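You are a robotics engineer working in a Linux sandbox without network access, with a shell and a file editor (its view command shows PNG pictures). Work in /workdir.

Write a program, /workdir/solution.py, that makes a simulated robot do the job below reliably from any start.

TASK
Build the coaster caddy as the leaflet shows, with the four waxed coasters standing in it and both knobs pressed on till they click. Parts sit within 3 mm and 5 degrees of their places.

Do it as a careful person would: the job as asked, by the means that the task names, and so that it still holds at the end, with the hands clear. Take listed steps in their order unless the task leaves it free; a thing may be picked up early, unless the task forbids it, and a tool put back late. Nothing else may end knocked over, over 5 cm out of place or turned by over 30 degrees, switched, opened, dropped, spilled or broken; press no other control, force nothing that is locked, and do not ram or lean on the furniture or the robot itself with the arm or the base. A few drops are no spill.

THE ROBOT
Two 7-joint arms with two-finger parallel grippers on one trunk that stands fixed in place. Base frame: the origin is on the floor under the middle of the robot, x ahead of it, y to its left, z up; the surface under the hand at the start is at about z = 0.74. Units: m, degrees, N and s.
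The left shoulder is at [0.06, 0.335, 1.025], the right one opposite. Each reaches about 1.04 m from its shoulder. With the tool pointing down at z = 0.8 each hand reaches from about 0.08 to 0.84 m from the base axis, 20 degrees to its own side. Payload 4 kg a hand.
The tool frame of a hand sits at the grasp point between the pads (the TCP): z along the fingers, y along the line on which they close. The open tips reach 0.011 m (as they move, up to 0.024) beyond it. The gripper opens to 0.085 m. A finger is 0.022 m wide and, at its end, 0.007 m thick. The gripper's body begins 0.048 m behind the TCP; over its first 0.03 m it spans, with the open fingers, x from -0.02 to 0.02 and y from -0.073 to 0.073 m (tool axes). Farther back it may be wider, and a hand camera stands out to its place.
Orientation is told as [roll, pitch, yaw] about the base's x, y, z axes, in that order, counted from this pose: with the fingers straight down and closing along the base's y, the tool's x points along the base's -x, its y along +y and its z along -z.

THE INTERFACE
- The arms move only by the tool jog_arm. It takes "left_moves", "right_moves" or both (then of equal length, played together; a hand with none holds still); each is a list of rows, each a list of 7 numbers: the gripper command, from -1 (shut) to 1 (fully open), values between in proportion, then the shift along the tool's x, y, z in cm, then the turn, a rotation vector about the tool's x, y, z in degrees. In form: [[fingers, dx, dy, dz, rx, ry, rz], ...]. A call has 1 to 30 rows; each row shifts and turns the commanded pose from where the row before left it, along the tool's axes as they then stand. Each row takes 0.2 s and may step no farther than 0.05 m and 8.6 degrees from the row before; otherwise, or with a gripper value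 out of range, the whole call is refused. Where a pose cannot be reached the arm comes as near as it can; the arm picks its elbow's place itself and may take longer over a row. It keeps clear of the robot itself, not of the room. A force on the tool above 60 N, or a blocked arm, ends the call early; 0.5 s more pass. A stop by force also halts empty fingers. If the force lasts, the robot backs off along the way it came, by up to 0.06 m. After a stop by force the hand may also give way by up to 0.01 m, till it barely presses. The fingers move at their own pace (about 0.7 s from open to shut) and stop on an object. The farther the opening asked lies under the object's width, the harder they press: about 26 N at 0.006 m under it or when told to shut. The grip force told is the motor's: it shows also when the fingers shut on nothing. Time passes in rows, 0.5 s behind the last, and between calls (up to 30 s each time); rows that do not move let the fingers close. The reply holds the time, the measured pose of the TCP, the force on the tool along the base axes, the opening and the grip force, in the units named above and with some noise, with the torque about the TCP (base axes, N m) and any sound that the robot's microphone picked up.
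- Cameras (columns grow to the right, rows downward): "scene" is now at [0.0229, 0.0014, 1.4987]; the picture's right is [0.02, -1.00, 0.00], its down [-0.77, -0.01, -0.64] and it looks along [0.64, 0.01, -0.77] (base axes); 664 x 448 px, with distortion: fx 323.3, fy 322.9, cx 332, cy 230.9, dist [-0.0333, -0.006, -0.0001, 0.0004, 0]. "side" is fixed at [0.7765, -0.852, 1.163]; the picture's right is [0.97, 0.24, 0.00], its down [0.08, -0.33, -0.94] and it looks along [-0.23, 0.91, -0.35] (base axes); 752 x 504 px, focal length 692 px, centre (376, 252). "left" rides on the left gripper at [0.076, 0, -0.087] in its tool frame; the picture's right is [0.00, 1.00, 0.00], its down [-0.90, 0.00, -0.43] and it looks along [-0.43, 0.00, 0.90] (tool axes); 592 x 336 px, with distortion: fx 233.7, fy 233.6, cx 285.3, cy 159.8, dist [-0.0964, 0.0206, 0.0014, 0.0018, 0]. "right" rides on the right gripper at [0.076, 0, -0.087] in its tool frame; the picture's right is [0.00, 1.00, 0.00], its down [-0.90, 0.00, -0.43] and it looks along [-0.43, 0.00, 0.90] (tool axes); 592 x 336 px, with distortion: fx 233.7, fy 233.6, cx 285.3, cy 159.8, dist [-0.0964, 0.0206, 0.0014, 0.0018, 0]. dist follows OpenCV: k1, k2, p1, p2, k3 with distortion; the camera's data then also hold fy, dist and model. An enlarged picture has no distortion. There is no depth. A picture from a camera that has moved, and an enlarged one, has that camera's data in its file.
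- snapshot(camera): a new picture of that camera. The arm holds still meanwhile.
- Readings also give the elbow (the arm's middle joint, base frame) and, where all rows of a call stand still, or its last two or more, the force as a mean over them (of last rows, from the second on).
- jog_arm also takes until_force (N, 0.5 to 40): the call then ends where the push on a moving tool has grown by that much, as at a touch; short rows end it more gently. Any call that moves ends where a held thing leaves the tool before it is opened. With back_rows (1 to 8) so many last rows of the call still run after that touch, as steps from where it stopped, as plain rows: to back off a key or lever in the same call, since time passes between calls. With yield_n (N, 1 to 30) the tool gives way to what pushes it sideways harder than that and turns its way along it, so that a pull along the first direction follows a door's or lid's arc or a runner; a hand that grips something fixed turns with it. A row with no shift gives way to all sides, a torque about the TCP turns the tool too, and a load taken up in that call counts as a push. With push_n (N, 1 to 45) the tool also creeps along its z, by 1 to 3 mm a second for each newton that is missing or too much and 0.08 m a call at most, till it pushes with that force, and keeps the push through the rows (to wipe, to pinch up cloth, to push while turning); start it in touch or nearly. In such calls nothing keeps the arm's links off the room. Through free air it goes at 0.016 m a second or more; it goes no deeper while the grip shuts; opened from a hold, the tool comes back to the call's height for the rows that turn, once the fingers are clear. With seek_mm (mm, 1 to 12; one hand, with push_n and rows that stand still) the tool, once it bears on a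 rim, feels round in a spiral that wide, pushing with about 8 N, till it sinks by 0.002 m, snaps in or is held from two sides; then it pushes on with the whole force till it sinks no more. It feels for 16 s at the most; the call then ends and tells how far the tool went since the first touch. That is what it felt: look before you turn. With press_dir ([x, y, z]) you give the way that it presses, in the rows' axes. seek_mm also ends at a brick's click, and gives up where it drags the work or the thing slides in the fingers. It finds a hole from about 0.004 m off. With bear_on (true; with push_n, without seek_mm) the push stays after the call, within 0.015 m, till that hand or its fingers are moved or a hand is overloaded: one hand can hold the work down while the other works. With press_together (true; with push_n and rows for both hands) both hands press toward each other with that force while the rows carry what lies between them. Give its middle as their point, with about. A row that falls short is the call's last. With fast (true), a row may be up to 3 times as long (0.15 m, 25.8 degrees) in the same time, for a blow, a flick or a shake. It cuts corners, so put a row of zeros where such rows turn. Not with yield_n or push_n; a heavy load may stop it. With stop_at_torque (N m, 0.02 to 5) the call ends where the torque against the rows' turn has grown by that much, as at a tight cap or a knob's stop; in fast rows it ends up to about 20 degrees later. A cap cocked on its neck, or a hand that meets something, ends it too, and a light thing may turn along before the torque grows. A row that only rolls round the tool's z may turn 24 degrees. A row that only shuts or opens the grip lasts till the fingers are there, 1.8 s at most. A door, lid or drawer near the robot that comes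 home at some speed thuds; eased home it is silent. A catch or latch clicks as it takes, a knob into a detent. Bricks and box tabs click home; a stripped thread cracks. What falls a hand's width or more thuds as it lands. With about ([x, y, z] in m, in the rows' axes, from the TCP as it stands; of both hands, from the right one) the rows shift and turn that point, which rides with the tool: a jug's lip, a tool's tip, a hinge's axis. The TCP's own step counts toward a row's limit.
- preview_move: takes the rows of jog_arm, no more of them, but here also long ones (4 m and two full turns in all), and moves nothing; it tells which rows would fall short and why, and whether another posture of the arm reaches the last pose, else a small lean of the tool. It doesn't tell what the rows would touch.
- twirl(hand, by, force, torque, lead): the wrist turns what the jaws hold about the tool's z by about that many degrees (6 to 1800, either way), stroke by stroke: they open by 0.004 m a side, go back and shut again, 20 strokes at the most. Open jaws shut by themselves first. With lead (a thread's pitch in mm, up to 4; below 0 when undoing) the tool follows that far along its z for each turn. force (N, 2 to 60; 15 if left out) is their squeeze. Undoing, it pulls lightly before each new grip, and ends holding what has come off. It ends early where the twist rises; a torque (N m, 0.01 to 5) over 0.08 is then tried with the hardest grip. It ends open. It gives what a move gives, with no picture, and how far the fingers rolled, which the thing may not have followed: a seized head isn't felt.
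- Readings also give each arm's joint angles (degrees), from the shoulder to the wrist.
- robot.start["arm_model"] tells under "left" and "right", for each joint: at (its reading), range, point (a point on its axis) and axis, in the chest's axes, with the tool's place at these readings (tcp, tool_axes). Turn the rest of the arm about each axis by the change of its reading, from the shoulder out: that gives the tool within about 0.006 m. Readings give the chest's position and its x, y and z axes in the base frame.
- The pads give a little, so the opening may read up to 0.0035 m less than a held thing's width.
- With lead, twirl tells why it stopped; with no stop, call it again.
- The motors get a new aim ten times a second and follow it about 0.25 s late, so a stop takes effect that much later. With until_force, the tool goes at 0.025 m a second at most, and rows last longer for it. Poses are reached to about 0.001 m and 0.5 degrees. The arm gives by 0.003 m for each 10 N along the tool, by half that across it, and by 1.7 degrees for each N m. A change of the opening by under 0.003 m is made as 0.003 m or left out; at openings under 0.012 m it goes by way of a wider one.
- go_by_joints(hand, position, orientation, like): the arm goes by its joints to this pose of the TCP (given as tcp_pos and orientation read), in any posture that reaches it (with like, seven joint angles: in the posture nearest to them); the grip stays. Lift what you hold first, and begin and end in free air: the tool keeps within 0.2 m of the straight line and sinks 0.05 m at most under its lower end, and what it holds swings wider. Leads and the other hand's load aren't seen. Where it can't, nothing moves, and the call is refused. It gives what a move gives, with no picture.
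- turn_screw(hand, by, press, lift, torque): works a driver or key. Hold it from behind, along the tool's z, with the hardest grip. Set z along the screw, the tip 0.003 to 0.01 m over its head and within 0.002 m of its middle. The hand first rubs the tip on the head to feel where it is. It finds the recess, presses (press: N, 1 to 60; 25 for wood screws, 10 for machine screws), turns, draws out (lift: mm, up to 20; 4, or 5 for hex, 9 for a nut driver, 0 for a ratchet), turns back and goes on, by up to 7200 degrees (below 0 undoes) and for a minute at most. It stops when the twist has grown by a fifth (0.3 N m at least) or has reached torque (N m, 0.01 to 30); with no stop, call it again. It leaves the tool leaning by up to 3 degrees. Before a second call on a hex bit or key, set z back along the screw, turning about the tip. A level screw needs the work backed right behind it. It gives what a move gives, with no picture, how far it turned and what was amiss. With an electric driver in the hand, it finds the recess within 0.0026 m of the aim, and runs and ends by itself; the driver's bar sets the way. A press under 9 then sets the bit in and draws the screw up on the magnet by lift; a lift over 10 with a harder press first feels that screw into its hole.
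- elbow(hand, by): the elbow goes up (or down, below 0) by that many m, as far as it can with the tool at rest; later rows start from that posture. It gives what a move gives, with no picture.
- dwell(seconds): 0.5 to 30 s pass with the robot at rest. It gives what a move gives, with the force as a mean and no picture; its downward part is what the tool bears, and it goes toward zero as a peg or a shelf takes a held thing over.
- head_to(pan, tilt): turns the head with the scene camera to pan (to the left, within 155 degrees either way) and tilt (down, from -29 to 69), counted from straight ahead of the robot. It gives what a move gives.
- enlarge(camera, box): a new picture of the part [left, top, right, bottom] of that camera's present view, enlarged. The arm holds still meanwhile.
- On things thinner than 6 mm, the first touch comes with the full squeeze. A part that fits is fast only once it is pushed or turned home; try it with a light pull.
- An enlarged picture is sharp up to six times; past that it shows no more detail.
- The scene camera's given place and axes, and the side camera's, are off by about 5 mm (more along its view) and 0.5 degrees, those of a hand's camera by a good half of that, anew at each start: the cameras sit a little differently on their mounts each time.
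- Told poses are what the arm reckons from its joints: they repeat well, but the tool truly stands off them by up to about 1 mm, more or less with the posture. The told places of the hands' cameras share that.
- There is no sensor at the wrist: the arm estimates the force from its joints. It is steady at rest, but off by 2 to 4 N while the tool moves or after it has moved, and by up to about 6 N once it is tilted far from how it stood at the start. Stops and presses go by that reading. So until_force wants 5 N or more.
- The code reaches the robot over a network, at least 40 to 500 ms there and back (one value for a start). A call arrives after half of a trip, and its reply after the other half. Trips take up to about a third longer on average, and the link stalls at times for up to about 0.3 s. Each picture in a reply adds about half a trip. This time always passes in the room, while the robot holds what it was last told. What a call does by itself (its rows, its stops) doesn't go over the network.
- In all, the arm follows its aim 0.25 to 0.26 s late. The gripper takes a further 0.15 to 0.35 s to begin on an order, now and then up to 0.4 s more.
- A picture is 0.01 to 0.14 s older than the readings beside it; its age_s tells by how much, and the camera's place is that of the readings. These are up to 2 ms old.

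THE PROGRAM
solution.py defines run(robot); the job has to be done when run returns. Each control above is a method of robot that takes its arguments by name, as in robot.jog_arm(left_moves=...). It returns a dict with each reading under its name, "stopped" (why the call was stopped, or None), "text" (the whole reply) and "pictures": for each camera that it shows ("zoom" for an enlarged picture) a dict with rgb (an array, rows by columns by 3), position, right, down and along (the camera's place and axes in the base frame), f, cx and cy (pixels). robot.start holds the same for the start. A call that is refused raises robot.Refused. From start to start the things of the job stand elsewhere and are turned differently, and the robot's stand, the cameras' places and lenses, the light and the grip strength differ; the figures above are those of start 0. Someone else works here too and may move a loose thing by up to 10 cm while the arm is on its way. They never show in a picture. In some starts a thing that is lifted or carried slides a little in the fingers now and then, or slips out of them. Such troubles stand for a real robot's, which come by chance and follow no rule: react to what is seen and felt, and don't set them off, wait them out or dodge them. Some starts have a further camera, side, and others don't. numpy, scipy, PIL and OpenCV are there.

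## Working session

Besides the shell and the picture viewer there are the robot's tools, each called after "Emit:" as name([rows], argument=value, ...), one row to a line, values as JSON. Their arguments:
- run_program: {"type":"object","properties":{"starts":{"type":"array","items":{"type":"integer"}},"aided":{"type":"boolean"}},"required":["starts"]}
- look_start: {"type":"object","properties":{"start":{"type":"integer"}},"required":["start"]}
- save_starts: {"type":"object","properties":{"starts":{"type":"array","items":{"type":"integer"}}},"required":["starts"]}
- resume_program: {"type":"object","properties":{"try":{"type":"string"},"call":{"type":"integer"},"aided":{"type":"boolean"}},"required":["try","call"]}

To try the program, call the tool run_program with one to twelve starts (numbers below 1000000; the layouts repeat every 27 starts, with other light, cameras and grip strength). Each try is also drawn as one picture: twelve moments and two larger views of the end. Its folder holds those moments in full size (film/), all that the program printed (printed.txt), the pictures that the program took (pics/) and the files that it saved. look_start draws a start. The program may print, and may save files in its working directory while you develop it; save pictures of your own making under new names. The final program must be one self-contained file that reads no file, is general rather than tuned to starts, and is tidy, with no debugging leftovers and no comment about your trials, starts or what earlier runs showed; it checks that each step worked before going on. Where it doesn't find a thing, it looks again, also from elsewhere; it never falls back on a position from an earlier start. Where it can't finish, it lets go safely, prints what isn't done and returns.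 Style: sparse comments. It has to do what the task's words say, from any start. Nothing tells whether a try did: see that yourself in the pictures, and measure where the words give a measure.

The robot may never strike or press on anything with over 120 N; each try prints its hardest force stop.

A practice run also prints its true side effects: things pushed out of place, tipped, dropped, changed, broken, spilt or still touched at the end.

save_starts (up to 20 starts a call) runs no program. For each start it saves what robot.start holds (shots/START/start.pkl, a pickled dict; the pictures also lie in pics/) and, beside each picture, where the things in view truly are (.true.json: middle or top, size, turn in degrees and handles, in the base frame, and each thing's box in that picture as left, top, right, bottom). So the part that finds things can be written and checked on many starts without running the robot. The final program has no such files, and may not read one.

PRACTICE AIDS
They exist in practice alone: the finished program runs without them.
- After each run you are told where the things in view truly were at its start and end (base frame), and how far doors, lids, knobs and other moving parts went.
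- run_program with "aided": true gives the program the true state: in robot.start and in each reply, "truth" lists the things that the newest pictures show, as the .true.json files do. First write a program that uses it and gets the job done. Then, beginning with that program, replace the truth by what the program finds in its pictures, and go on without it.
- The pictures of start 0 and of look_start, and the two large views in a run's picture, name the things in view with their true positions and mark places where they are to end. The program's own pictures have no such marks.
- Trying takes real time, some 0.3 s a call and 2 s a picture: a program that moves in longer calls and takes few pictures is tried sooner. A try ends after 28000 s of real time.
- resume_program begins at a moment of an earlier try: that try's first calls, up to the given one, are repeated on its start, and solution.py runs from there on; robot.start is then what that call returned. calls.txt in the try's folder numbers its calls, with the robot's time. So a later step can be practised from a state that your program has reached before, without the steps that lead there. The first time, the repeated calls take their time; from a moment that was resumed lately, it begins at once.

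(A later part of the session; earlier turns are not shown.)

```bash
cd /workdir && cat dev/p2_vision.py
```

```text
# ---------------------------------------------------------------- pictures

BENCH = np.array([(x, y, TABLE) for x in np.arange(0.16, 1.0, 0.007) for y in np.arange(-0.66, 0.46, 0.007)])


def camera_pose(position, right, down, along):
    T = pose(position)
    T[:3, :3] = Rotation.from_matrix(np.transpose([right, down, along])).as_matrix()
    return T


def tones_of(rgb):
    """Brightness, redness and yellowness, such that their differences don't depend on the light."""
    r, g, b = np.moveaxis(np.log(rgb), -1, 0)
    return np.stack([g, 2 * (r - g), g - b], -1)


class Picture:
    def __init__(self, data, T=None, hand=Shape()):
        self.data, self.hand = data, hand
        self.T = camera_pose(data["position"], data["right"], data["down"], data["along"]) if T is None else T
        self.focal = np.array([data["f"], data.get("fy") or data["f"]])
        self.middle = np.array([data["cx"], data["cy"]]) - 0.5
        self.lens = np.zeros(5) if data.get("dist") is None else np.asarray(data["dist"], float)
        self.rgb = cv2.GaussianBlur(np.asarray(data["rgb"], np.float32), (0, 0), 0.7) + 8
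        self.size = np.array(self.rgb.shape[1::-1])
        self.tones = tones_of(self.rgb)

    @property
    def eye(self):
        return self.T[:3, 3]

    def project(self, points):
        v = (points - self.eye) @ self.T[:3, :3]
        depth = np.maximum(v[..., 2], 1e-3)
        x, y = v[..., 0] / depth, v[..., 1] / depth
        k1, k2, p1, p2, k3 = self.lens
        r = np.minimum(x * x + y * y, 2.5)
        gain = 1 + r * (k1 + r * (k2 + r * k3))
        bent = [x * gain + 2 * p1 * x * y + p2 * (r + 2 * x * x), y * gain + p1 * (r + 2 * y * y) + 2 * p2 * x * y]
        return np.stack(bent, -1) * self.focal + self.middle

    def rays(self, pixels):
        flat = cv2.undistortPoints(((pixels - self.middle) / self.focal)[:, None], np.eye(3), self.lens)[:, 0]
        return np.c_[flat, np.ones(len(flat))] @ self.T[:3, :3].T

    def inside(self, pixels, margin=3):
        return ((pixels >= margin) & (pixels <= self.size - 1 - margin)).all(-1)

    def pixel_size(self, point):
        return (point - self.eye) @ self.T[:3, 2] / self.focal[0]

    def hidden(self, points, screens):
        hidden = np.zeros(len(points), bool)
        for solid in self.hand.solids + screens.solids:
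            hidden |= solid.hides(points, self.eye)
        return hidden

    def visible(self, shape, screens):
        """The marks of a placed shape that this camera sees, moved onto their bevels."""
        m = shape.marks
        view = self.eye - m["at"]
        f1, f2 = (m["n1"] * view).sum(1), (m["n2"] * view).sum(1)
        outline = f1 * f2 < 0
        keep = outline | ((f1 > 0) & (f2 > 0) & ~m["smooth"])
        keep &= self.inside(self.project(m["at"])) & (abs((unit(view) * m["along"]).sum(1)) < 0.97)
        m, f1, f2, outline = m[keep], f1[keep], f2[keep], outline[keep]
        blocked = self.hidden(m["at"] + (m["n1"] + m["n2"]) * 0.0004, screens + shape)
        back = np.where(outline, np.where((f1 > 0) == (f1 + f2 > 0), 1.0, 0.0), 0.5)[:, None]
        m["at"] -= m["bevel"][:, None] * (back * m["n1"] + (1 - back) * m["n2"])
        return m[~blocked]

    def normals(self, marks):
        """The marks' pixels, and the directions along and across their edges there."""
        pixels = self.project(marks["at"])
        along = (self.project(marks["at"] + marks["along"] * MM) - pixels)
        return pixels, along, unit(along)[:, ::-1] * [1, -1]

    def edges_near(self, marks, reach):
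        """Offsets (pixels) and strengths of the tone changes across each mark."""
        pixels, along, across = self.normals(marks)
        offsets = np.arange(-reach - 1.5, reach + 1.6, 0.5)
        line = pixels[:, None] + offsets[:, None] * across[:, None]
        rgb = sum(sample(self.rgb, line + k * along[:, None]) for k in (-1.0, -0.5, 0.0, 0.5, 1.0)) / 5
        tones = tones_of(rgb)
        change = norm(tones[:, 2:] - tones[:, :-2])
        slope = change * (rgb[:, 2:] + rgb[:, :-2]).mean(-1)
        left, mid, right = slope[:, :-2], slope[:, 1:-1], slope[:, 2:]
        peak = (mid > left) & (mid >= right)
        exact = offsets[2:-2] + 0.25 * (left - right) / np.minimum(left - 2 * mid + right, -1e-9)
        return across, np.where(peak, exact, 0.0), np.where(peak, change[:, 1:-1], 0.0)

    @cached_property
    def edges(self):
        """How clearly an edge of each of eight directions runs through each pixel."""
        gx, gy = (cv2.Sobel(self.tones, cv2.CV_32F, *d, scale=0.125) for d in ((1, 0), (0, 1)))
        xx, xy, yy = (gx * gx).sum(2), (gx * gy).sum(2), (gy * gy).sum(2)
        energy = xx + yy + 1e-9
        clear = energy / (energy + 0.035 ** 2)
        return np.array([clear * ((xx * np.cos(a) ** 2 + 2 * xy * np.cos(a) * np.sin(a) + yy * np.sin(a) ** 2) / energy) ** 4
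                         for a in np.arange(8) * np.pi / 8], np.float32)

    def depth(self, shape):
        """How far ahead each pixel meets the hand or this shape."""
        rays = self.rays(np.indices(self.size).T.reshape(-1, 2)).reshape(*self.size[::-1], 3)
        depth = np.full(rays.shape[:2], 9.0, np.float32)
        for solid in self.hand.solids + shape.solids:
            near = self.without(np.ones_like(depth), Shape([solid]), False) == 0
            slope = rays[near] @ solid.planes[:, :3].T
            enter = np.where(slope < -1e-6, (solid.planes[:, :3] @ self.eye + solid.planes[:, 3]) / -np.minimum(slope, -1e-6), 0)
            depth[near] = np.minimum(depth[near], enter.max(1))
        return depth

    @cached_property
    def woods(self):
        """How much each pixel looks like pale wood or walnut, judged against the green bench."""
        pixels = self.project(BENCH)
        tones = sample(self.tones, pixels[None, self.inside(pixels)])[0]
        tones = tones[tones[:, 0] > np.percentile(tones[:, 0], 30)]
        bench = np.median(tones[tones[:, 1] <= np.percentile(tones[:, 1], 15)], 0)
        red, yellow = (self.tones[..., 1] - bench[1]) / 2, self.tones[..., 2] - bench[2]
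        overexposed = ramp(self.rgb[..., 0], 250, 258)
        wood = np.maximum(ramp(red, 0.15, 0.25), overexposed) * ramp(yellow, 0.0, 0.1) * ramp(red, 0.85, 0.7)
        return {"pale": wood * ramp(red - yellow, 0.22, 0.14) * ramp(yellow, 1.1, 0.9),
                "walnut": wood * ramp(red - yellow, 0.1, 0.18) * ramp(red, 0.28, 0.38)}

    def without(self, image, shape, hand=True):
        image = image.copy()
        for solid in self.hand.solids * hand + shape.solids:
            ahead = solid.wire[self.pixel_size(solid.wire) > 2e-5]
            if len(ahead) > 2:
                cv2.fillConvexPoly(image, cv2.convexHull(self.project(ahead).clip(-3000, 3000).astype(np.int32)), 0)
        return image


def ramp(values, zero, one):
    return np.clip((values - zero) / (one - zero), 0, 1).astype(np.float32)


def widened(layers, blur):
    disc = cv2.getStructuringElement(cv2.MORPH_ELLIPSE, (2 * int(round(blur / 2)) + 1,) * 2)
    return np.array([cv2.GaussianBlur(cv2.dilate(layer, disc), (0, 0), blur / 2) for layer in layers])


def direction_of(x, y):
    return np.rint(np.arctan2(y, x) * np.float32(8 / np.pi)).astype(np.int32) & 7


def sample(image, pixels):
    parts = np.array_split(pixels.astype(np.float32), len(pixels) // 30000 + 1)
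    return np.concatenate([cv2.remap(image, p[..., 0], p[..., 1], cv2.INTER_LINEAR, borderMode=cv2.BORDER_REPLICATE) for p in parts])


# ---------------------------------------------------------------- fitting

def spread(x, y, z, roll, pitch, yaw):
    """Standard deviations of a pose along its own axes, from mm and degrees."""
    return np.maximum(np.r_[np.array([x, y, z]) * MM, np.radians([roll, pitch, yaw])], 1e-6)


@dataclass
class Guess:
    """A shape at a pose that a fit may change by about its spread."""
    shape: Shape
    T: np.ndarray
    spread: np.ndarray
    change: np.ndarray = field(default_factory=lambda: np.zeros(6))
    support: float = 0.0
    match: float = 0.0
    seen: int = 0
    score: float = 0.0

    def placed(self):
        return self.shape.moved(self.T)


def measure(picture, T, placed, screens, window):
    """For each visible mark: pixels per twist of T, then its edge's offset and strength, noise, window and share."""
    marks = picture.visible(placed, screens)
    if not len(marks):
        return np.zeros((0, 11))
    at, axes = marks["at"], T[:3, :3]
    size = picture.pixel_size(at)
    width = np.maximum(window / size, 1.2)
    across, found, strength = picture.edges_near(marks, min(np.ceil(2 * np.median(width)), 40))
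    best = np.arange(len(marks)), (np.sqrt(strength) * np.exp(-0.5 * (found / width[:, None]) ** 2)).argmax(1)
    here = picture.project(at)
    slopes = np.stack([((picture.project(at + d) - here) * across).sum(1) / 1e-4 for d in np.eye(3) * 1e-4], 1)
    return np.c_[slopes @ axes, np.cross(at - T[:3, 3], slopes) @ axes, found[best], strength[best],
                 np.hypot(0.25, 0.00025 / size), width, marks["share"]]


def fit(pictures, guess, screens=Shape(), reach=0.004):
    """Moves the guess till its edges lie on the pictures' edges."""
    prior = guess.spread ** -2.0
    for window in [reach * 0.55 ** k for k in range(9) if reach * 0.55 ** k > 0.001] + [0.001, 0.0008]:
        placed = guess.placed()
        table = np.vstack([measure(picture, guess.T, placed, screens, window) for picture in pictures])
        levers, (found, strength, noise, width, share) = table[:, :6], table[:, 6:].T
        clear = strength ** 2 / (strength ** 2 + 0.03 ** 2)
        move = np.zeros(6)
        for soft in (3.0, 2.0, 1.5, 1.5):
            miss = (found - levers @ move) / (soft * np.maximum(noise, width / 3))
            weight = clear * share / noise ** 2 / (1 + miss ** 2) ** 2
            move = np.linalg.solve(levers.T @ (levers * weight[:, None]) + np.diag(prior),
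                                   levers.T @ (weight * found) - prior * guess.change)
        guess.T, guess.change = guess.T @ twist(move), guess.change + move
    guess.seen = len(table)
    if guess.seen:
        guess.support = np.mean((strength > 0.02) & (abs(found) < 2.5 * noise))
        guess.match = np.average(clear * np.exp(-0.25 * (found / noise) ** 2), weights=share)
    return guess


def search(picture, shape, T, span, turn, screens=Shape(), step=0.002):
    """The shift in T's own x and y, and the turn about its z, that best lay the shape on edges."""
    layers = widened(picture.edges, max(1.5, step / picture.pixel_size(T[:3, 3])))
    grid = np.arange(-int(span / step), int(span / step) + 1) * step
    shifts = np.array([(x, y, 0.0) for x in grid for y in grid if np.hypot(x, y) <= span]) @ T[:3, :3].T
    angle = np.degrees(1.5 * step / max(norm(shape.marks["at"][:, :2]).max(), step))
    best = (0.0, T)
    for yaw in np.arange(-int(turn / angle), int(turn / angle) + 1) * angle:
        turned = T @ pose(yaw=yaw)
        marks = picture.visible(shape.moved(turned), screens)
        if len(marks) < 6:
            continue
        marks = marks[::1 + len(marks) // 160]
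        layer = direction_of(*picture.normals(marks)[2].T)
        pixels = picture.project(marks["at"] + shifts[:, None]).round().astype(int)
        x, y = np.clip(pixels, 0, picture.size - 1).transpose(2, 0, 1)
        scores = (layers[layer, y, x] * picture.inside(pixels)) @ marks["share"] / marks["share"].sum()
        if scores.max() > best[0]:
            best = (scores.max(), shifted(turned, shifts[scores.argmax()]))
    return best


def probes(shape, off=0.013, level=True):
    """Points inside a shape, and a level ring or a whole shell round it."""
    corners = shape.points()
    cloud = np.random.default_rng(0).uniform(corners.min(0) - 0.02, corners.max(0) + 0.02, (6000, 3))
    core = cloud[shape.distance(cloud) < -0.002][:60]
    if level:
        cloud[:, 2] = core[:, 2].mean()
    return core, cloud[abs(shape.distance(cloud) - off) < 0.003][:40]


def likeness(picture, image, points, places):
    pixels = picture.project(points + places[:, None])
    return (sample(image, pixels) * picture.inside(pixels, 0)).mean(1)


def detect(picture, shape, wood, rest, screens, body=None, turn=180):
    """The best fit of a shape that lies anywhere on the bench as rest shows, or None.

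    The body is the part of the shape that is made of that wood. Its colour
    proposes poses, and the edges judge them.
    """
    image = picture.without(picture.woods[wood], screens)
    core, ring = probes((body or shape).moved(rest))
    places = BENCH - (0, 0, TABLE)
    pixels = picture.project(places + core.mean(0))
    near = sample(cv2.dilate(image, np.ones((9, 9))), pixels[None])[0]
    places = places[(near > 0.5) & picture.inside(pixels)]
    proposals = []
    for yaw in np.arange(0, turn, 6) if len(places) else []:
        R = pose(yaw=yaw)
        scores = likeness(picture, image, apply(R, core), places) - 0.6 * likeness(picture, image, apply(R, ring), places)
        proposals += [(scores[i], pose(places[i], yaw)) for i in np.argsort(-scores)[:40] if scores[i] > 0.3]
    best, tried = None, []
    for _, P in sorted(proposals, key=lambda proposal: -proposal[0]):
        if len(tried) < 5 and all(d > 0.02 or 20 < a < turn - 20 for d, a in (gap(P, Q) for Q in tried)):
            tried.append(P)
            guess = refit(picture, shape, P @ rest, screens, 0.012, 8 if turn > 6 else 0)
            colour = likeness(picture, image, apply(guess.T @ inverse(rest), core), np.zeros((1, 3)))[0]
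            guess.score = guess.support * colour
            if guess.seen > 8 and guess.score > (best.score if best else 0.4):
                best = guess
    return best


def refit(picture, shape, T, screens, span, turn):
    """Fits a shape that lies level, within this span and turn of T."""
    upright = pose(T[:3, 3])
    guess = Guess(shape.moved(inverse(upright) @ T), upright, spread(5, 5, 0.7, 0.2, 0.2, 2 if turn else 0))
    if span:
        guess.T = search(picture, guess.shape, upright, span, turn, screens)[1]
    fit([picture], guess, screens, 0.003)
    guess.shape, guess.T = shape, pose((*guess.T[:2, 3], T[2, 3]), heading(guess.T)) @ inverse(upright) @ T
    return guess


def shown(picture, shape, screens):
    """The share of a placed shape that nothing hides."""
    core = probes(shape)[0]
    return np.mean(picture.inside(picture.project(core), 10) & ~picture.hidden(core, screens))


def wood_share(picture, shape, wood, screens):
    core = probes(shape)[0]
    core = core[picture.inside(picture.project(core)) & ~picture.hidden(core, screens)]
    return likeness(picture, picture.woods[wood], core, np.zeros((1, 3)))[0] if len(core) > 5 else 0.0


class Watch:
    """The outline of a held part's ends as it shows just after the grasp."""

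    def __init__(self, picture, placed, screens):
        marks = picture.visible(placed, screens)
        view = picture.eye - marks["at"]
        marks = marks[(marks["n1"] * view).sum(1) * (marks["n2"] * view).sum(1) < 0]
        pixels, _, across = picture.normals(marks)
        sink = ((picture.project(marks["at"] - MM * UP) - pixels) * across).sum(1)
        inward = ((picture.project(marks["at"] - MM * (marks["n1"] + marks["n2"])) - pixels) * across).sum(1)
        _, found, strength = picture.edges_near(marks, 3)
        best = np.arange(len(marks)), strength.argmax(1)
        self.ends = Shape(marks=[marks]).moved(inverse(picture.T))
        self.at, self.sink, self.inward = found[best], sink, np.sign(inward)
        self.weight = (sink * self.inward > 0.5) * abs(sink) * marks["share"] * ramp(strength[best], 0.03, 0.1)

    def slid(self, picture, allowed):
        """Whether a later picture shows that they have sunk by more than the allowed mm."""
        if self.weight.sum() < 0.3:
            return False
        marks = self.ends.moved(picture.T).marks
        across, found, strength = picture.edges_near(marks, 14)
        sunk = (found - self.at[:, None]) / np.where(self.weight > 0, self.sink, 1)[:, None]
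        edge_there = (strength * ((sunk > -1.5) & (sunk < allowed))).max(1) > 0.03
        within = picture.project(marks["at"]) + across * (self.at + allowed * self.sink + 2 * self.inward)[:, None]
        wood_there = sample(picture.woods["pale"] + picture.woods["walnut"], within[None])[0]
        return min(np.average(there, weights=self.weight) for there in (edge_there, wood_there)) < 0.25


class Evidence:
    """Rates many poses of a part at once, by the edges and the wood in a picture that known things don't explain."""

    def __init__(self, picture, shape, wood, screens, same_wood):
        self.picture, self.depth = picture, picture.depth(screens).ravel()
        known, marks = np.zeros_like(picture.edges), picture.visible(screens, Shape())
        pixels, along, across = picture.normals(marks)
        for turn, step in product((-1, 0, 1), (-1.3, 0, 1.3)):
            x, y = np.clip(pixels + step * along, 0, picture.size - 1).round().astype(int).T
            known[(direction_of(*across.T) + turn) % 8, y, x] = 1
        self.edges = picture.edges * (1 - 0.8 * np.array([cv2.dilate(layer, np.ones((5, 5))) for layer in known]))
        wood = cv2.morphologyEx(picture.woods[wood], cv2.MORPH_CLOSE, np.ones((7, 7)))
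        self.new = cv2.erode(picture.without(wood, same_wood), np.ones((3, 3)))
        self.wood = np.maximum(wood, ramp(picture.rgb[..., 1], 55, 40))  # shaded faces have no colour
        weights = np.cumsum(shape.marks["share"] * np.where(shape.marks["smooth"], 0.1, 1.0))
        marks = shape.marks[np.searchsorted(weights, np.linspace(0.5, 71.5, 72) / 72 * weights[-1])]
        self.at, self.along, self.n1, self.n2 = (marks[name].T.astype(np.float32) for name in ("at", "along", "n1", "n2"))
        self.sharp = ~marks["smooth"]

    def focus(self, blur):
        layers = widened(self.edges, blur)
        self.layers = (layers - cv2.GaussianBlur(layers.mean(0), (0, 0), 8) - 0.1).ravel()
        wood, new = widened([self.wood, self.new], blur + 3)
        self.colour = (wood - 1 + 0.15 * new).ravel()

    def rate(self, poses):
        picture = self.picture
        seen = (inverse(picture.T) @ poses).astype(np.float32)
        R, t = seen[:, :3, :3], seen[:, :3, 3:]
        (x, y, z), (u, v, w) = (R @ self.at + t).swapaxes(0, 1), (R @ self.along).swapaxes(0, 1)
        eye = -(R * t).sum(1)
        f1, f2 = (eye @ n > (n * self.at).sum(0) for n in (self.n1, self.n2))
        x, y = x / np.maximum(z, 0.01), y / np.maximum(z, 0.01)
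        r = np.minimum(x * x + y * y, 2.5)
        gain = 1 + r * (float(picture.lens[0]) + r * float(picture.lens[1]))
        i, j = ((a * gain * float(f) + float(c + 0.5)).astype(np.int32) for a, f, c in zip((x, y), picture.focal, picture.middle))
        width, height = picture.size.tolist()
        index = (j * width + i).clip(0, width * height - 1)
        free = (i > 0) & (i < width) & (j > 0) & (j < height) & (z < self.depth.take(index) + 0.004)
        edge = self.layers.take(direction_of(v - y * w, x * w - u) * (width * height) + index)
        facing = (f1 ^ f2) | (f1 & self.sharp)
        return (self.colour.take(index) * free).mean(1) + (edge * (facing & free)).sum(1) / (facing.sum(1) + 2)


def climb(evidence, poses):
    """The best poses that random steps from these lead to, best first."""
    random = np.random.default_rng(0)
    rate = lambda poses: np.concatenate([sum(e.rate(part) for e in evidence) for part in np.array_split(poses, len(poses) // 500 + 1)])
    for blur, keep, rounds in ((6, 3000, 15), (4, 1000, 50), (2.5, 250, 100), (1.5, 60, 100)):
        for e in evidence:
            e.focus(blur)
        scores = rate(poses)
        order = np.argsort(-scores)
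        cells = np.floor(poses[order, :3, 1:].reshape(-1, 9) / np.tile((0.3, 0.3, 0.008), 3))
        order = order[np.sort(np.unique(cells, axis=0, return_index=True)[1])[:keep]]
        poses, scores = poses[order], scores[order]
        for _ in range(rounds):
            steps = random.normal(size=(len(poses), 6)) * (random.random((len(poses), 6)) < 0.5) * spread(*[blur] * 6)
            tries = poses.copy()
            tries[:, :3, 3] += (poses[:, :3, :3] @ steps[:, :3, None])[..., 0]
            tries[:, :3, :3] = poses[:, :3, :3] @ Rotation.from_rotvec(steps[:, 3:]).as_matrix()
            new = rate(tries)
            poses[new > scores], scores = tries[new > scores], np.maximum(scores, new)
    return poses[np.argsort(-scores)]


def locate(pictures, shape, wood, starts, screens, same_wood):
    """The best fit of a part that lies in any way, from pictures of several sides and poses to start from."""
    centre = pose(shape.middle())
    centred = shape.moved(inverse(centre))
    evidence = [Evidence(picture, centred, wood, screens, same_wood) for picture in pictures]

    def tried(T):
        guess = fit(pictures, Guess(centred, T, spread(5, 5, 5, 8, 5, 5)), screens, 0.003)
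        guess.score = np.mean([e.rate(guess.T[None]) for e in evidence]) * guess.match ** 0.5
        return guess

    chosen = []
    for T in climb(evidence, starts @ centre):
        chosen += [T] if len(chosen) < 6 and all(centred.apart(T, other) > 0.005 for other in chosen) else []
    guesses = sorted(map(tried, chosen), key=lambda guess: -guess.score)
    guesses += [tried(guess.T @ pose(yaw=yaw, roll=roll)) for guess, yaw, roll in product(guesses[:2], (0, 180), range(0, 360, 45))]
    best = max(guesses, key=lambda guess: guess.score)
    best.shape, best.T = shape, best.T @ inverse(centre)
    return best


def engraving(pictures, T, screens):
    """For the two faces of a coaster, how much of a pattern shows there; None for a hidden face."""
    grid = np.array([(x, 0, z) for x in range(-36, 37, 2) for z in range(12, 84, 2)]) * MM
    amounts = []
    for side in (-1, 1):
        face, best = apply(T, grid + (0, side * 0.0075, 0)), (0.25, None)
        for picture in pictures:
            pixels = picture.project(face)
            free = picture.inside(pixels) & ~picture.hidden(face, screens)
            view = free.mean() * unit(picture.eye - face.mean(0)) @ T[:3, 1] * side
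            if view > best[0]:
                best = (view, np.ptp(np.percentile(sample(picture.tones, pixels[None, free])[0, :, 0], (10, 80))))
        amounts.append(best[1])
    return amounts
```

```bash
cd /workdir && cat dev/p3_arm.py
```

```text
# ---------------------------------------------------------------- the arms

CAMERA = camera_pose((0.076, 0, -0.087), (0, 1, 0), (-0.903, 0, -0.43), (-0.43, 0, 0.903))
OPEN = 0.085
TIP = 0.024
UPPER_ARM, FOREARM = 0.421, 0.314
STRIDE = 0.01
SLACK = spread(0.7, 0.7, 0.7, 0.3, 0.3, 0.3)  # between the commanded and the reached pose


def tool(p, yaw, lean=0.0):
    """A tool pose; a lean above 0 tips the wrist toward the camera's side."""
    return pose(p, yaw, -lean) @ DOWN


def wrist(T):
    return T[:3, 3] - 0.31 * T[:3, 2]


def drawn_back(T, by):
    """The tool lifted so that the pads stay in their planes."""
    return shifted(T, by * unit(UP - T[:3, 1] * T[2, 1]))


def touching(T, point, way):
    """The tool, turned as T, where its shut fingers meet a point when they come this way."""
    corner = apply(T, (np.clip(0.1 * way @ T[:3, 0], -0.008, 0.008), 0, TIP - 0.003))
    return shifted(T, point - corner - 0.003 * way)


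def swing_and_yaw(T):
    swing = turning(-UP, T[:3, 2])
    return untwist(swing)[3:], heading(inverse(swing) @ T)


def line(A, B, step, turn=7.0):
    """The poses on the straight way from A to B, without A."""
    distance, angle = gap(A, B)
    count = int(max(1, np.ceil(distance / step), np.ceil(angle / turn)))
    v = untwist(inverse(A) @ B)
    return [A @ twist(v * k / count) for k in range(1, count + 1)]


def paced(poses, step):
    """The same way in even steps, without its first pose."""
    effort = np.cumsum([0.0] + [max(d / step, a / 7.0, 1e-6) for d, a in map(gap, poses, poses[1:])])
    at = np.interp(np.linspace(0, effort[-1], int(effort[-1]) + 2)[1:], effort, np.arange(len(poses)))
    below = np.minimum(at.astype(int), len(poses) - 2)
    return [poses[i] @ twist(untwist(inverse(poses[i]) @ poses[i + 1]) * (s - i)) for i, s in zip(below, at)]


def rows_along(start, path, command):
    steps = [untwist(inverse(A) @ B) for A, B in zip([start] + path, path)]
    return [[command] + np.r_[v[:3] * 100, np.degrees(v[3:])].tolist() for v in steps]


class Relief:
    """A height map of obstacles round a level frame, each with its margin to the sides."""
    CELL, HALF, OVER = 0.002, 400, 0.018

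    def __init__(self, frame, off_bench, *groups):
        self.frame, self.off_bench = frame, off_bench
        self.top = np.zeros((2 * self.HALF,) * 2, np.float32)
        for shape, margin in groups:
            top = np.zeros_like(self.top)
            for solid in shape.solids:
                inside = np.zeros(top.shape, np.uint8)
                cv2.fillConvexPoly(inside, cv2.convexHull(self.cells(solid.wire)[:, ::-1].astype(np.int32)), 1)
                i, j = np.nonzero(inside)
                under = apply(frame, np.c_[i - self.HALF, j - self.HALF, 0 * i] * self.CELL)[:, :2]
                roof = solid.planes[solid.planes[:, 2] > 0.05]
                top[i, j] = np.maximum(top[i, j], (-(under @ roof[:, :2].T + roof[:, 3]) / roof[:, 2]).min(1))
            disc = cv2.getStructuringElement(cv2.MORPH_ELLIPSE, (2 * round(margin / self.CELL) + 1,) * 2)
            self.top = np.maximum(self.top, cv2.dilate(top, disc))

    def cells(self, points):
        return np.round(apply(inverse(self.frame), points)[..., :2] / self.CELL).astype(int) + self.HALF

    def levels(self, points, places):
        """How high these points must be lifted to pass over it, when shifted to each of a grid of places."""
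        points = points[np.argsort(points[:, 2])]
        cells = self.cells(points + places[0, 0])
        skip = round(STRIDE / self.CELL)
        rows, columns = (skip * np.arange(n) for n in places.shape[:2])
        level = np.zeros(places.shape[:2])
        for n in np.unique(cells // (2, 2), axis=0, return_index=True)[1]:
            strip = self.top.take(cells[n, 0] + rows, 0, mode="clip").take(cells[n, 1] + columns, 1, mode="clip")
            level = np.maximum(level, strip - points[n, 2])
        return level + self.OVER


class Arm:
    def __init__(self, robot, side):
        self.robot, self.side = robot, side
        self.sign = 1 if side == "left" else -1
        self.shoulder = np.array([0.06, 0.335 * self.sign, 1.025])
        self.rest = tool((0.13, 0.75 * self.sign, 1.08), 130 * self.sign)
        self.home = tool((0.47, 0.22 * self.sign, 1.14), 150 * self.sign)
        self.command, self.stuck = 1.0, False
        self.camera = CAMERA
        self.note(robot.start)
        self.aim = self.T

    def note(self, reply):
        roll, pitch, yaw = reply[self.side + "_orientation"]
        self.T = pose(reply[self.side + "_tcp_pos"], yaw, pitch, roll) @ DOWN
        self.width = reply[self.side + "_gripper_width"]
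        self.force = np.array(reply[self.side + "_force"])
        self.joints = reply[self.side + "_joint angles"]
        self.reply = reply

    def azimuth(self, T):
        x, y, _ = wrist(T) - self.shoulder
        return np.degrees(np.arctan2(y, x))

    def winding(self, T, about=165):
        """The tool's yaw against the arm's own direction; the wrist turns through 0 to 360."""
        turn = self.sign * (swing_and_yaw(T)[1] - self.azimuth(T))
        return about + wrap(turn - about)

    def strain(self, T):
        """0 well within reach, 1 at its limit."""
        reach = wrist(T) - self.shoulder
        distance, turn = norm(reach), self.winding(T)
        bend = np.arccos(np.clip((distance ** 2 + FOREARM ** 2 - UPPER_ARM ** 2) / (2 * distance * FOREARM), -1, 1))
        rise = np.arcsin(reach[2] / distance) - bend
        fold = np.degrees(np.arccos(np.r_[unit(reach[:2]) * np.cos(rise), np.sin(rise)] @ T[:3, 2]))
        return max(0.0, (distance - 0.67) / 0.055, (0.34 - distance) / 0.07, (10 - turn) / 28, (turn - 310) / 40, (fold - 98) / 16)

    def lifting_strain(self, T):
        return max(self.strain(T), self.strain(raised(T, 0.08)))

    def turns(self, A, B, shares, from_here, loaded=True):
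        """Orientations between those of A and B, the way that the wrist can turn. A load stays upright."""
        turn_a = self.winding(A, 180 - self.joints[6]) if from_here else self.winding(A)
        yaws = self.azimuth(A) + self.sign * turn_a, self.azimuth(B) + self.sign * self.winding(B)
        turns = []
        for s in shares:
            yaw = yaws[0] + s * (yaws[1] - yaws[0])
            a, b = (apply(pose(yaw=loaded * (yaw - own)), swing_and_yaw(T)[0]) for T, own in zip((A, B), yaws))
            turns.append(twist(np.r_[0, 0, 0, a + s * (b - a)]) @ tool((0, 0, 0), yaw))
        return turns

    def sweep(self, A, B):
        """The poses from A to B, round the shoulder."""
        ends = np.array([A[:3, 3], B[:3, 3]]) - self.shoulder
        shares = np.linspace(0, 1, 25)
        places = ends[0] + np.outer(shares, ends[1] - ends[0])
        places[:, :2] = unit(places[:, :2]) * np.maximum(norm(places[:, :2]), min(0.32, *norm(ends[:, :2])))[:, None]
        turns = self.turns(A, B, shares, True, False)
        return paced([shifted(R, p + self.shoulder) for R, p in zip(turns, places)], 0.035)

    def lowest_way(self, A, B, hand, load, relief, from_here):
        """The way from A to over B that keeps a load low over a relief, and over the bench.

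        Returns its poses, how many of them lead up to its last roomy place, and its cost.
        """
        fine = self.turns(A, B, np.linspace(0, 1, 9), from_here)
        turns = self.turns(A, B, np.linspace(0, 1, int(8 * gap(*fine[:2])[1] / 7) + 2), from_here)
        frame = pose((*B[:2, 3], 0), heading(relief.frame))
        start = apply(inverse(frame), A[:3, 3])[:2] / STRIDE
        first = np.floor(np.minimum(start, 0)).astype(int) - 22
        size = np.ceil(np.maximum(start, 0)).astype(int) + 23 - first
        places = apply(frame, np.pad((np.moveaxis(np.indices(size), 0, -1) + first) * STRIDE, ((0, 0), (0, 0), (0, 1))))
        level = np.array([relief.levels(apply(R, (hand + load).points()), places) for R in turns])
        level[1:-1] = ndimage.maximum_filter(level, (1, 3, 3))[1:-1]
        roomy = ndimage.maximum_filter(level, (1, 3, 3))
        reach = np.array([norm(places + z[..., None] * UP + wrist(R) - self.shoulder) for R, z in zip(turns, level)])
        brink = np.array([relief.off_bench(places + apply(R, load.middle())) for R in turns]) + 0.06
        toll = 1 + ((level + roomy) / 2 - level.min()) / 0.03
        toll += (np.maximum(abs(reach - 0.51) - 0.15, 0) / 0.02) ** 2 + (np.maximum(brink, 0) / 0.02) ** 2
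        index = np.arange(level.size).reshape(level.shape)
        links = []
        for move in product((0, 1), (-1, 0, 1), (-1, 0, 1)):
            here, there = (tuple(slice(max(m, 0), n + min(m, 0)) for m, n in zip(way, level.shape)) for way in (-np.array(move), move))
            cost = STRIDE * norm(np.array(move)) * (toll[here] + toll[there]) / 2 + abs(level[here] - level[there])
            links += [np.c_[cost.ravel(), index[there].ravel(), index[here].ravel()]] if any(move) else []
        cost, there, here = np.vstack(links).T
        graph = sparse.csr_matrix((cost, (there.astype(int), here.astype(int))), (level.size,) * 2)
        left, onward = sparse.csgraph.dijkstra(graph, indices=index[(-1, *-first)], return_predecessors=True)
        i, j = np.floor(start).astype(int) - first
        nodes = [min(index[0, i:i + 2, j:j + 2].ravel(), key=lambda node: left[node] + level.flat[node])]
        while onward[nodes[-1]] >= 0:
            nodes.append(onward[nodes[-1]])
        k, i, j = np.unravel_index(nodes, level.shape)
        need = ndimage.maximum_filter1d(level[k, i, j], 3)
        need[0], need[-1] = max(need[0], A[2, 3]), max(need[-1], B[2, 3])
        count = np.arange(len(nodes))
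        z = (need - 0.012 * abs(count[:, None] - count)).max(1)
        way = [shifted(turns[k[n]], places[i[n], j[n]] + z[n] * UP) for n in count]
        rise = line(A, raised(A, z[0] - A[2, 3]), 0.006)
        return rise + way, len(rise) + max(count[roomy[k, i, j] < z + 0.002], default=0) + 1, left[nodes[0]]

    def can_follow(self, path):
        pieces = np.array_split(np.arange(len(path)), min(len(path), 29))
        path = [path[max(piece, key=lambda i: self.strain(path[i]))] for piece in pieces] + path[-1:]
        try:
            reply = self.robot.preview_move(**{self.side + "_moves": rows_along(self.aim, path, self.command)})
        except self.robot.Refused:
            return False
        return "fall short" not in reply["text"]

    def jog(self, path, **options):
        """One call. Its rows count from the commanded pose, which is followed here as aim."""
        self.note(self.robot.jog_arm(**{self.side + "_moves": rows_along(self.aim, path, self.command)}, **options))
        lag = untwist(inverse(self.T) @ path[-1])
        if "row's line" in self.reply["text"]:
            way = [T for A, B in zip([self.aim] + path, path) for T in line(A, B, 0.0003)]
            self.aim = min(way, key=lambda T: norm(T[:3, 3] - self.T[:3, 3]))
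        elif self.reply["stopped"] or norm(lag[:3]) > 0.004:
            self.aim = self.T
        elif "until_force" in options or gap(self.aim, path[-1])[0] < 0.001:
            self.aim = path[-1]
        else:
            self.aim = self.T @ twist(np.clip(0.7 * lag, -SLACK, SLACK))
        return self.reply["stopped"]

    def follow(self, path, **options):
        """Goes through these poses; returns why it stopped early, or None."""
        for first in range(0, len(path), 27):
            chunk = path[first:first + 27]
            chunk = (line(self.aim, chunk[0], 0.048, 8.3) + chunk[1:])[:30]
            stopped = self.jog(chunk, **options)
            self.stuck = "out of reach" in self.reply["text"]
            if stopped or self.stuck:
                return stopped or "the pose is out of reach"
        return None

    def tangled(self):
        return self.stuck or self.joints[1] < -12 or abs(self.joints[2]) > 90

    def go_home(self):
        self.note(self.robot.go_by_joints(hand=self.side, position=self.home[:3, 3].tolist(), orientation=[0, 0, 150 * self.sign],
                                          like=[15, 16, 0, 72, 0, 92, 15]))
        self.aim, self.stuck = self.T, False

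    def grip(self, opening):
        self.command = float(np.clip(2 * opening / OPEN - 1, -1, 1))
        self.jog([self.aim] * 2)

    def look(self):
        self.note(self.robot.dwell(seconds=0.5))
        data = self.robot.snapshot(camera=self.side)["pictures"][self.side]
        return Picture(data, self.T @ self.camera, finger_shape(self.width).moved(self.T))

    def calibrate(self, picture):
        """Finds how the camera sits on the hand, from the open pads."""
        pads = draw_pads().moved(inverse(CAMERA))
        tries = [Guess(pads, picture.T @ pose((0, 0, z)), spread(1.6, 1.6, 6, 0.17, 0.17, 0.17)) for z in (0, -0.006, 0.006)]
        best = max((fit([picture], guess, reach=0.005) for guess in tries), key=lambda guess: guess.support)
        self.camera = CAMERA @ inverse(best.T) @ picture.T
        return best.support
```

```bash
cd /workdir && cat dev/p4_kit.py
```

```text
# ---------------------------------------------------------------- the steps of the leaflet

@dataclass(eq=False)
class Grip:
    cost: float
    width: float
    T: np.ndarray  # the tool in the frame of the held part
    rock: np.ndarray  # how the part tips as the fingers close


@dataclass(eq=False)
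class Kind:
    name: str
    wood: str
    seats: list  # on the base
    hover: float  # this far over its seat it is still free
    gates: dict  # heights over the seat (mm) where it may catch, with its play there in x and y (mm)
    grips: list
    spare_grips: list = field(default_factory=list)  # to move it when it has fallen over or lies in a tight place
    turns: tuple = (0, 180)
    tilts: tuple = (0,)
    way_in: tuple = ((0, 0, 0),)  # at a height (mm): its shift (mm) and its slope toward the leading end
    rest: float = 0.0  # it is let go this far over its seat; heights count from there
    slide: float = 6.0  # it still goes in after sliding this far in the fingers (mm)

    @property
    def shape(self):
        return SHAPES[self.name]


def grip_at(width, x, z, yaw, lean, roll=0, best=0, cost=0.0):
    """The grip with the middle of the finger tips at x, z (mm) of a part."""
    T = pose(yaw=yaw) @ tool((x * MM, 0, z * MM), 0, lean)
    rock = pose((0, 0, 0.011), roll=roll) @ pose((0, 0, -0.011))
    return Grip(cost + abs(lean - best) / 40 + 0.3 * (lean < 0) + abs(roll) / 10, width * MM, shifted(T, -TIP * T[:3, 2]), rock)


def sine(angle):
    return np.sin(np.radians(angle))


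def low_grips(width, floor, yaws, shifts=(0,), rolls=(0,), leans=(0, 12, 24, 36, -12, -24, -36)):
    return [grip_at(width, x + 3 * sine(lean), floor + 8 * abs(sine(lean)) + 12 * abs(sine(roll)), yaw, lean, roll, cost=abs(x) / 60)
            for yaw, x, roll, lean in product(yaws, shifts, rolls, leans)]


def side_grips(width, places):
    return [grip_at(width, side * x, z, yaw, side * lean, best=side * 45)
            for (x, z, lean), side, yaw in product(places, (1, -1), (90, 270))]


END = Kind("end piece", "pale", [pose((x * MM, 0, 0), 90) for x in (-66, 66)], 0.030, {13.5: (0.9, 0.7)},
           [grip_at(12, 20 * sine(lean), 99, yaw, lean) for yaw in (0, 180) for lean in (0, 12, 22, 32, -12, -22, -32)],
           side_grips(30, [(-4.5, 115, 30), (-2.8, 117, 45), (-0.5, 122, 60), (2, 124, 75), (4.5, 124, 88)]))
# A rail is laid in the slots a little to one end, then pushed along till its notches drop.
RAIL = Kind("rail", "walnut", [pose((0, y * MM, 0.016)) for y in (-55, 55)], 0.030, {12.5: (9, 0.6)},
            low_grips(10, 5, (0, 180), (0, -25, 25), (0, -9, 9, -18, 18)), way_in=((0, 4, 0),), rest=0.008)
# A coaster's gripped corner goes in first and leans on the groove's end, so that the far corner clears.
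COASTER = Kind("coaster", "pale", [pose((x * MM, 0, -0.014), 90) for x in (-39, -13, 13, 39)], 0.070,
               {56: (2.0, 9), 18: (1.8, 0.45), 11.5: (1.5, 0.6)},
               [grip_at(15, x, 80, yaw, lean, best=20) for yaw in (0, 180)
                for x, lean in ((-33, 30), (-35, 20), (-36, 10), (0, 0), (33, -30), (35, -20))],
               tilts=(0, -2, 2), way_in=((4, 1.6, 0), (11.6, 2.4, 5), (14, -1.2, 5), (24, -1.2, 5), (48, 0.5, 5)), slide=2.0)
BAR = Kind("handle bar", "walnut", [pose((0, 0, 0.132))], 0.040, {22: (1.0, 1.0)}, low_grips(26, 2.5, (0, 180), (0, -25, 25)))
KNOB = Kind("knob", "walnut", [pose((x * MM, 0, 0.144)) for x in (-66, 66)], 0.034, {10: (0.8, 0.8)},
            low_grips(20, 4, range(0, 360, 30)),
            side_grips(20, [(0, 9.5, 45), (2, 11, 60)]) + low_grips(20, 7, range(0, 360, 10), (-5, 5), leans=(0, 6, -6)),
            turns=tuple(range(0, 360, 30)), slide=3.5)
STEPS = [END, RAIL, COASTER, BAR, KNOB]
LOW_THINGS = slab(rectangle(-100, 1400, -900, 900), 700, TABLE / MM + 12)
HOLDERS = {"rack": (COASTER, [pose((0, y * MM, -0.015)) for y in (-69, -23, 23, 69)]),
           "stand": (END, [pose((0, y * MM, 0)) for y in (-32, 32)])}


@dataclass(eq=False)
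class Part:
    kind: Kind
    T: np.ndarray
    rough: bool = True
    stray: bool = False  # no longer as it was laid out
    slides: int = 0

    def placed(self):
        return self.kind.shape.moved(self.T)

    def middle(self):
        return apply(self.T, self.kind.shape.middle())


def settled(kind, T):
    """A found pose, turned the most upright among like ones, and squared up if it lies on something level."""
    middle = pose(kind.shape.middle())
    alike = {COASTER: [pose(pitch=a) for a in (0, 90, 180, 270)], BAR: [pose(), pose(roll=180)],
             KNOB: [pose(yaw=a) for a in range(360)]}.get(kind, [pose()])
    C = max((T @ middle @ R for R in alike), key=lambda C: C[2, 2] + 0.01 * C[2, 1])
    axis = np.abs(C[2, :3]).argmax()
    squared = shifted(turning(C[:3, axis] * np.sign(C[2, axis]), UP) @ shifted(C, -C[:3, 3]), C[:3, 3]) @ inverse(middle)
    if kind.shape.apart(squared, C @ inverse(middle)) < 0.0035:
        for level in (TABLE, TABLE + 0.02, TABLE + 0.0055):
            drop = level - apply(squared, kind.shape.points())[:, 2].min()
            if abs(drop) < 0.003:
                return raised(squared, drop)
    return C @ inverse(middle)


class Bench:
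    """What is known of the things on the bench."""

    def __init__(self):
        self.base = None
        self.rough = {"base", "rack", "stand"}
        self.fixed = {}
        self.row = None  # the frame of the line of holders
        self.keep_off = Shape()
        self.unsure = Shape()  # where a lost part may be
        self.loose = []
        self.fitted = []  # parts with their poses on the base

    def caddy(self, wood=None):
        parts = total(part.placed() for part in self.fitted if wood in (None, part.kind.wood))
        return parts if wood == "walnut" else SHAPES["base"] + parts

    def free_seats(self, kind):
        taken = [part.T for part in self.fitted if part.kind is kind]
        return [S for S in kind.seats if all(gap(S, T)[0] > 0.005 for T in taken)]

    def loose_ones(self, kind):
        return [part for part in self.loose if part.kind is kind]

    def missing(self, kind):
        return len(self.free_seats(kind)) - len(self.loose_ones(kind))

    def things(self, *without):
        """The shapes of all that is known, but for those parts and names."""
        shapes = [SHAPES[name].moved(T) for name, T in self.fixed.items() if name not in without]
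        shapes += [part.placed() for part in self.loose if part not in without]
        if self.base is not None and "base" not in without:
            shapes.append(self.caddy().moved(self.base))
        return total(shapes)

    def obstacles(self):
        return self.things() + self.keep_off + self.unsure + LOW_THINGS

    def off_bench(self, points):
        """How far these points lie outside the part of the bench that belongs to this job."""
        u, v, _ = np.moveaxis(apply(inverse(self.row), points), -1, 0)
        return np.max([-0.535 - u, u - 0.22, -0.235 - v, v - 0.25], 0)

    def relief(self, *without):
        exact = [name for name in ("base", "rack", "stand") if name not in self.rough]
        racked = [part for part in self.loose if part.kind.wood == "pale" and not part.rough]
        others = [item for item in (*self.fixed, "base", *self.loose) if item not in exact + racked]
        return Relief(pose((*self.base[:2, 3], 0), heading(self.base)), self.off_bench, (self.things(*others, *without), 0.007),
                      (self.things(*exact, *racked, *without) + self.keep_off + LOW_THINGS, 0.02))

    def room(self, T, opening, *without):
        """How much room the hand has at T and on its way up, told up to 12 mm."""
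        hands = [hand_shape(opening).moved(drawn_back(T, z)) for z in (0, 0.015, 0.035, 0.06, 0.1, 0.15)]
        if hands[0].points()[:, 2].min() < TABLE:
            return -1.0
        things = self.things(*without)
        return min(min(clearance(hand, things, 0.012), 0.008 + 0.3 * clearance(hand, self.keep_off, 0.014)) for hand in hands)

    # -------- from the head's picture

    def lay_out(self, picture):
        """Finds the base, the holders with their parts, and the leaflet."""
        self.base, self.fixed, self.loose = None, {}, []
        if not self.find_base(picture):
            return False
        for name, (kind, slots) in HOLDERS.items():
            body = total(kind.shape.moved(S) for S in slots)
            found = detect(picture, SHAPES[name] + body, kind.wood, pose((0, 0, TABLE + 0.02)), self.things(), body)
            if not found:
                return False
            self.fixed[name] = found.T
            self.loose += [Part(kind, found.T @ S) for S in slots]
        along = self.fixed["stand"][:3, 3] - self.fixed["rack"][:3, 3]
        for part in self.loose:
            if part.T[:3, 1] @ along > 0:  # the cork faces away from the stand
                part.T = part.T @ pose(yaw=180)
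        self.row = row = pose((*self.fixed["stand"][:2, 3], TABLE), np.degrees(np.arctan2(along[1], along[0])))
        self.fixed["leaflet"] = search(picture, SHAPES["leaflet"], row @ pose((-0.225, 0.103, 0)), 0.09, 6,
                                       self.things(), 0.004)[1]
        # Beyond the stand are the hoses, valves and sign of another job; behind the bench is a wall.
        zones = [(165, 500, -220, 50, 16), (160, 500, 50, 200, 130), (190, 500, 160, 200, 420), (-600, 500, 320, 360, 600)]
        self.keep_off = total(slab(rectangle(*zone[:4]), 0, zone[4]) for zone in zones).moved(row)
        return True

    def find_base(self, picture):
        found = detect(picture, self.caddy(), "pale", pose((0, 0, TABLE + 0.02)), self.things("base"), SHAPES["base"],
                       360 if self.fitted else 180)
        if found and self.base is not None and not self.fitted and gap(found.T, self.base)[1] > 90:
            found.T = found.T @ pose(yaw=180)
        if found:
            self.base = found.T
        return bool(found)

    def find_loose(self, picture, rough, kinds=(BAR, RAIL, KNOB)):
        for kind in kinds:
            for _ in range(self.missing(kind)):
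                found = detect(picture, kind.shape, kind.wood, pose((0, 0, TABLE)), self.things(), turn=6 if kind is KNOB else 180)
                if not found:
                    break
                self.loose.append(Part(kind, found.T, rough))

    def unexplained(self, picture, kind):
        """The two places where the most of this kind's wood shows though nothing known is there."""
        places = BENCH[self.off_bench(BENCH) < 0]
        known = 1 - picture.without(np.ones(picture.size[::-1], np.float32), self.things())
        size = int(0.02 / picture.pixel_size(self.base[:3, 3])) | 1
        image = cv2.blur(picture.woods[kind.wood] * (1 - cv2.dilate(known, np.ones((size, size)))), (size, size))
        scores, found = likeness(picture, image, 0.01 * UP[None], places), []
        while len(found) < 2 and scores.max() > 0.1:
            found.append(places[scores.argmax()] + 0.02 * UP)
            scores[norm(places - found[-1]) < 0.12] = 0
        return found

    # -------- from the hands' pictures

    def check_base(self, picture, screens=Shape()):
        """Follows the caddy; False if it should show there and doesn't."""
        screens = screens + self.things("base")
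        if len(picture.visible(self.caddy().moved(self.base), screens)) < 80:
            return True
        for span in (0.025,) if "base" in self.rough else (0.0, 0.025):
            found = refit(picture, self.caddy(), self.base, screens, span, 6)
            if found.support > 0.5:
                self.base = found.T
                self.rough.discard("base")
                return True
        return self.find_base(picture)

    def check_holders(self, picture):
        for name, (kind, _) in HOLDERS.items():
            T = self.fixed[name]
            parts = [part for part in self.loose_ones(kind) if part.rough]
            shape = SHAPES[name] + total(part.placed() for part in parts).moved(inverse(T))
            screens = self.things(name, *parts)
            if name in self.rough and len(picture.visible(shape.moved(T), screens)) > 150:
                found = refit(picture, shape, T, screens, 0.022, 4)
                if found.support > 0.5:
                    self.fixed[name] = found.T
                    self.rough.discard(name)
                    for part in parts:
                        part.T, part.rough = found.T @ inverse(T) @ part.T, False

    def check_part(self, picture, part):
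        screens = self.things(part)
        tries = [refit(picture, part.kind.shape, part.T, screens, span, 0 if part.kind is KNOB else 8) for span in (0.0, 0.025)]
        found = max(tries, key=lambda guess: guess.match)
        if found.seen > 8 and found.support * wood_share(picture, found.placed(), part.kind.wood, screens) > 0.42:
            part.T, part.rough = found.T, False
            return True
        return False

    def update(self, picture, wanted=None):
        """Follows all that the picture shows well, and drops what is no longer there."""
        self.check_holders(picture)
        base_seen = self.check_base(picture)
        for part in list(self.loose):
            if part is wanted or (part.kind.wood == "walnut" and shown(picture, part.placed(), self.things(part)) > 0.8):
                if not self.check_part(picture, part):
                    self.loose.remove(part)
        self.find_loose(picture, False)
        return base_seen

    def resting_poses(self, kind, spot, count=120000):
        """Many ways in which a part might have come to rest near a spot."""
        random = np.random.default_rng(0)
        angles = random.uniform(-180, 180, (count, 3))
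        level = random.random((count, 2)) < 0.6
        angles[:, :2] = np.where(level, np.round(angles[:, :2] / 90) * 90, angles[:, :2])
        angles[:, 1] *= np.where(random.random(count) < 0.8, 0.15 * ~level[:, 1], 1.0)
        poses = np.tile(np.eye(4), (count, 1, 1))
        poses[:, :3, :3] = Rotation.from_euler("xyz", angles, degrees=True).as_matrix()
        poses[:, :2, 3] = spot[:2] + random.normal(0, 0.06, (count, 2)) - (poses[:, :2, :3] @ kind.shape.middle())
        ground = Relief(pose(spot), self.off_bench, (self.things(), 0))
        lifts = []
        for point in random.permutation(kind.shape.marks["at"])[:60]:
            at = poses[:, :3, :3] @ point + poses[:, :3, 3]
            lifts.append(np.maximum(ground.top[(*ground.cells(at).T,)], TABLE) - at[:, 2])
        poses[:, 2, 3] = np.max(lifts, 0)
        homes = [self.base @ S for S in self.free_seats(kind)]
        homes += [self.fixed[name] @ S for name, (held, slots) in HOLDERS.items() if held is kind for S in slots]
        return np.array([*poses, *(raised(T, z) for T in homes for z in np.arange(0, 0.03, 0.004))])

    def find_stray(self, pictures, kind, spot):
        """Finds a part however it lies near this spot, and notes it as loose, or as fitted if it is in its seat."""
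        other_wood = [part for part in self.loose if part.kind.wood != kind.wood]
        same_wood = self.things(*self.fixed, "base", *other_wood) + self.caddy(kind.wood).moved(self.base)
        found = locate(pictures, kind.shape, kind.wood, self.resting_poses(kind, spot), self.things(), same_wood)
        if found.score < 0.1:
            return False
        T = found.T
        if kind is COASTER:
            front, back = (0.3 if amount is None else amount for amount in engraving(pictures, T, self.things()))
            T = T @ pose(yaw=180 * (back > front))
        T, self.unsure = settled(kind, T), Shape()
        for S, turn in product(self.free_seats(kind), (0, 180)):
            seat = S @ pose(yaw=heading(inverse(self.base @ S) @ T) if kind is KNOB else turn)
            if kind.shape.apart(self.base @ seat, T) < 0.0035:
                self.fitted.append(Part(kind, seat))
                return True
        self.loose.append(Part(kind, T, False, True))
        return True
```

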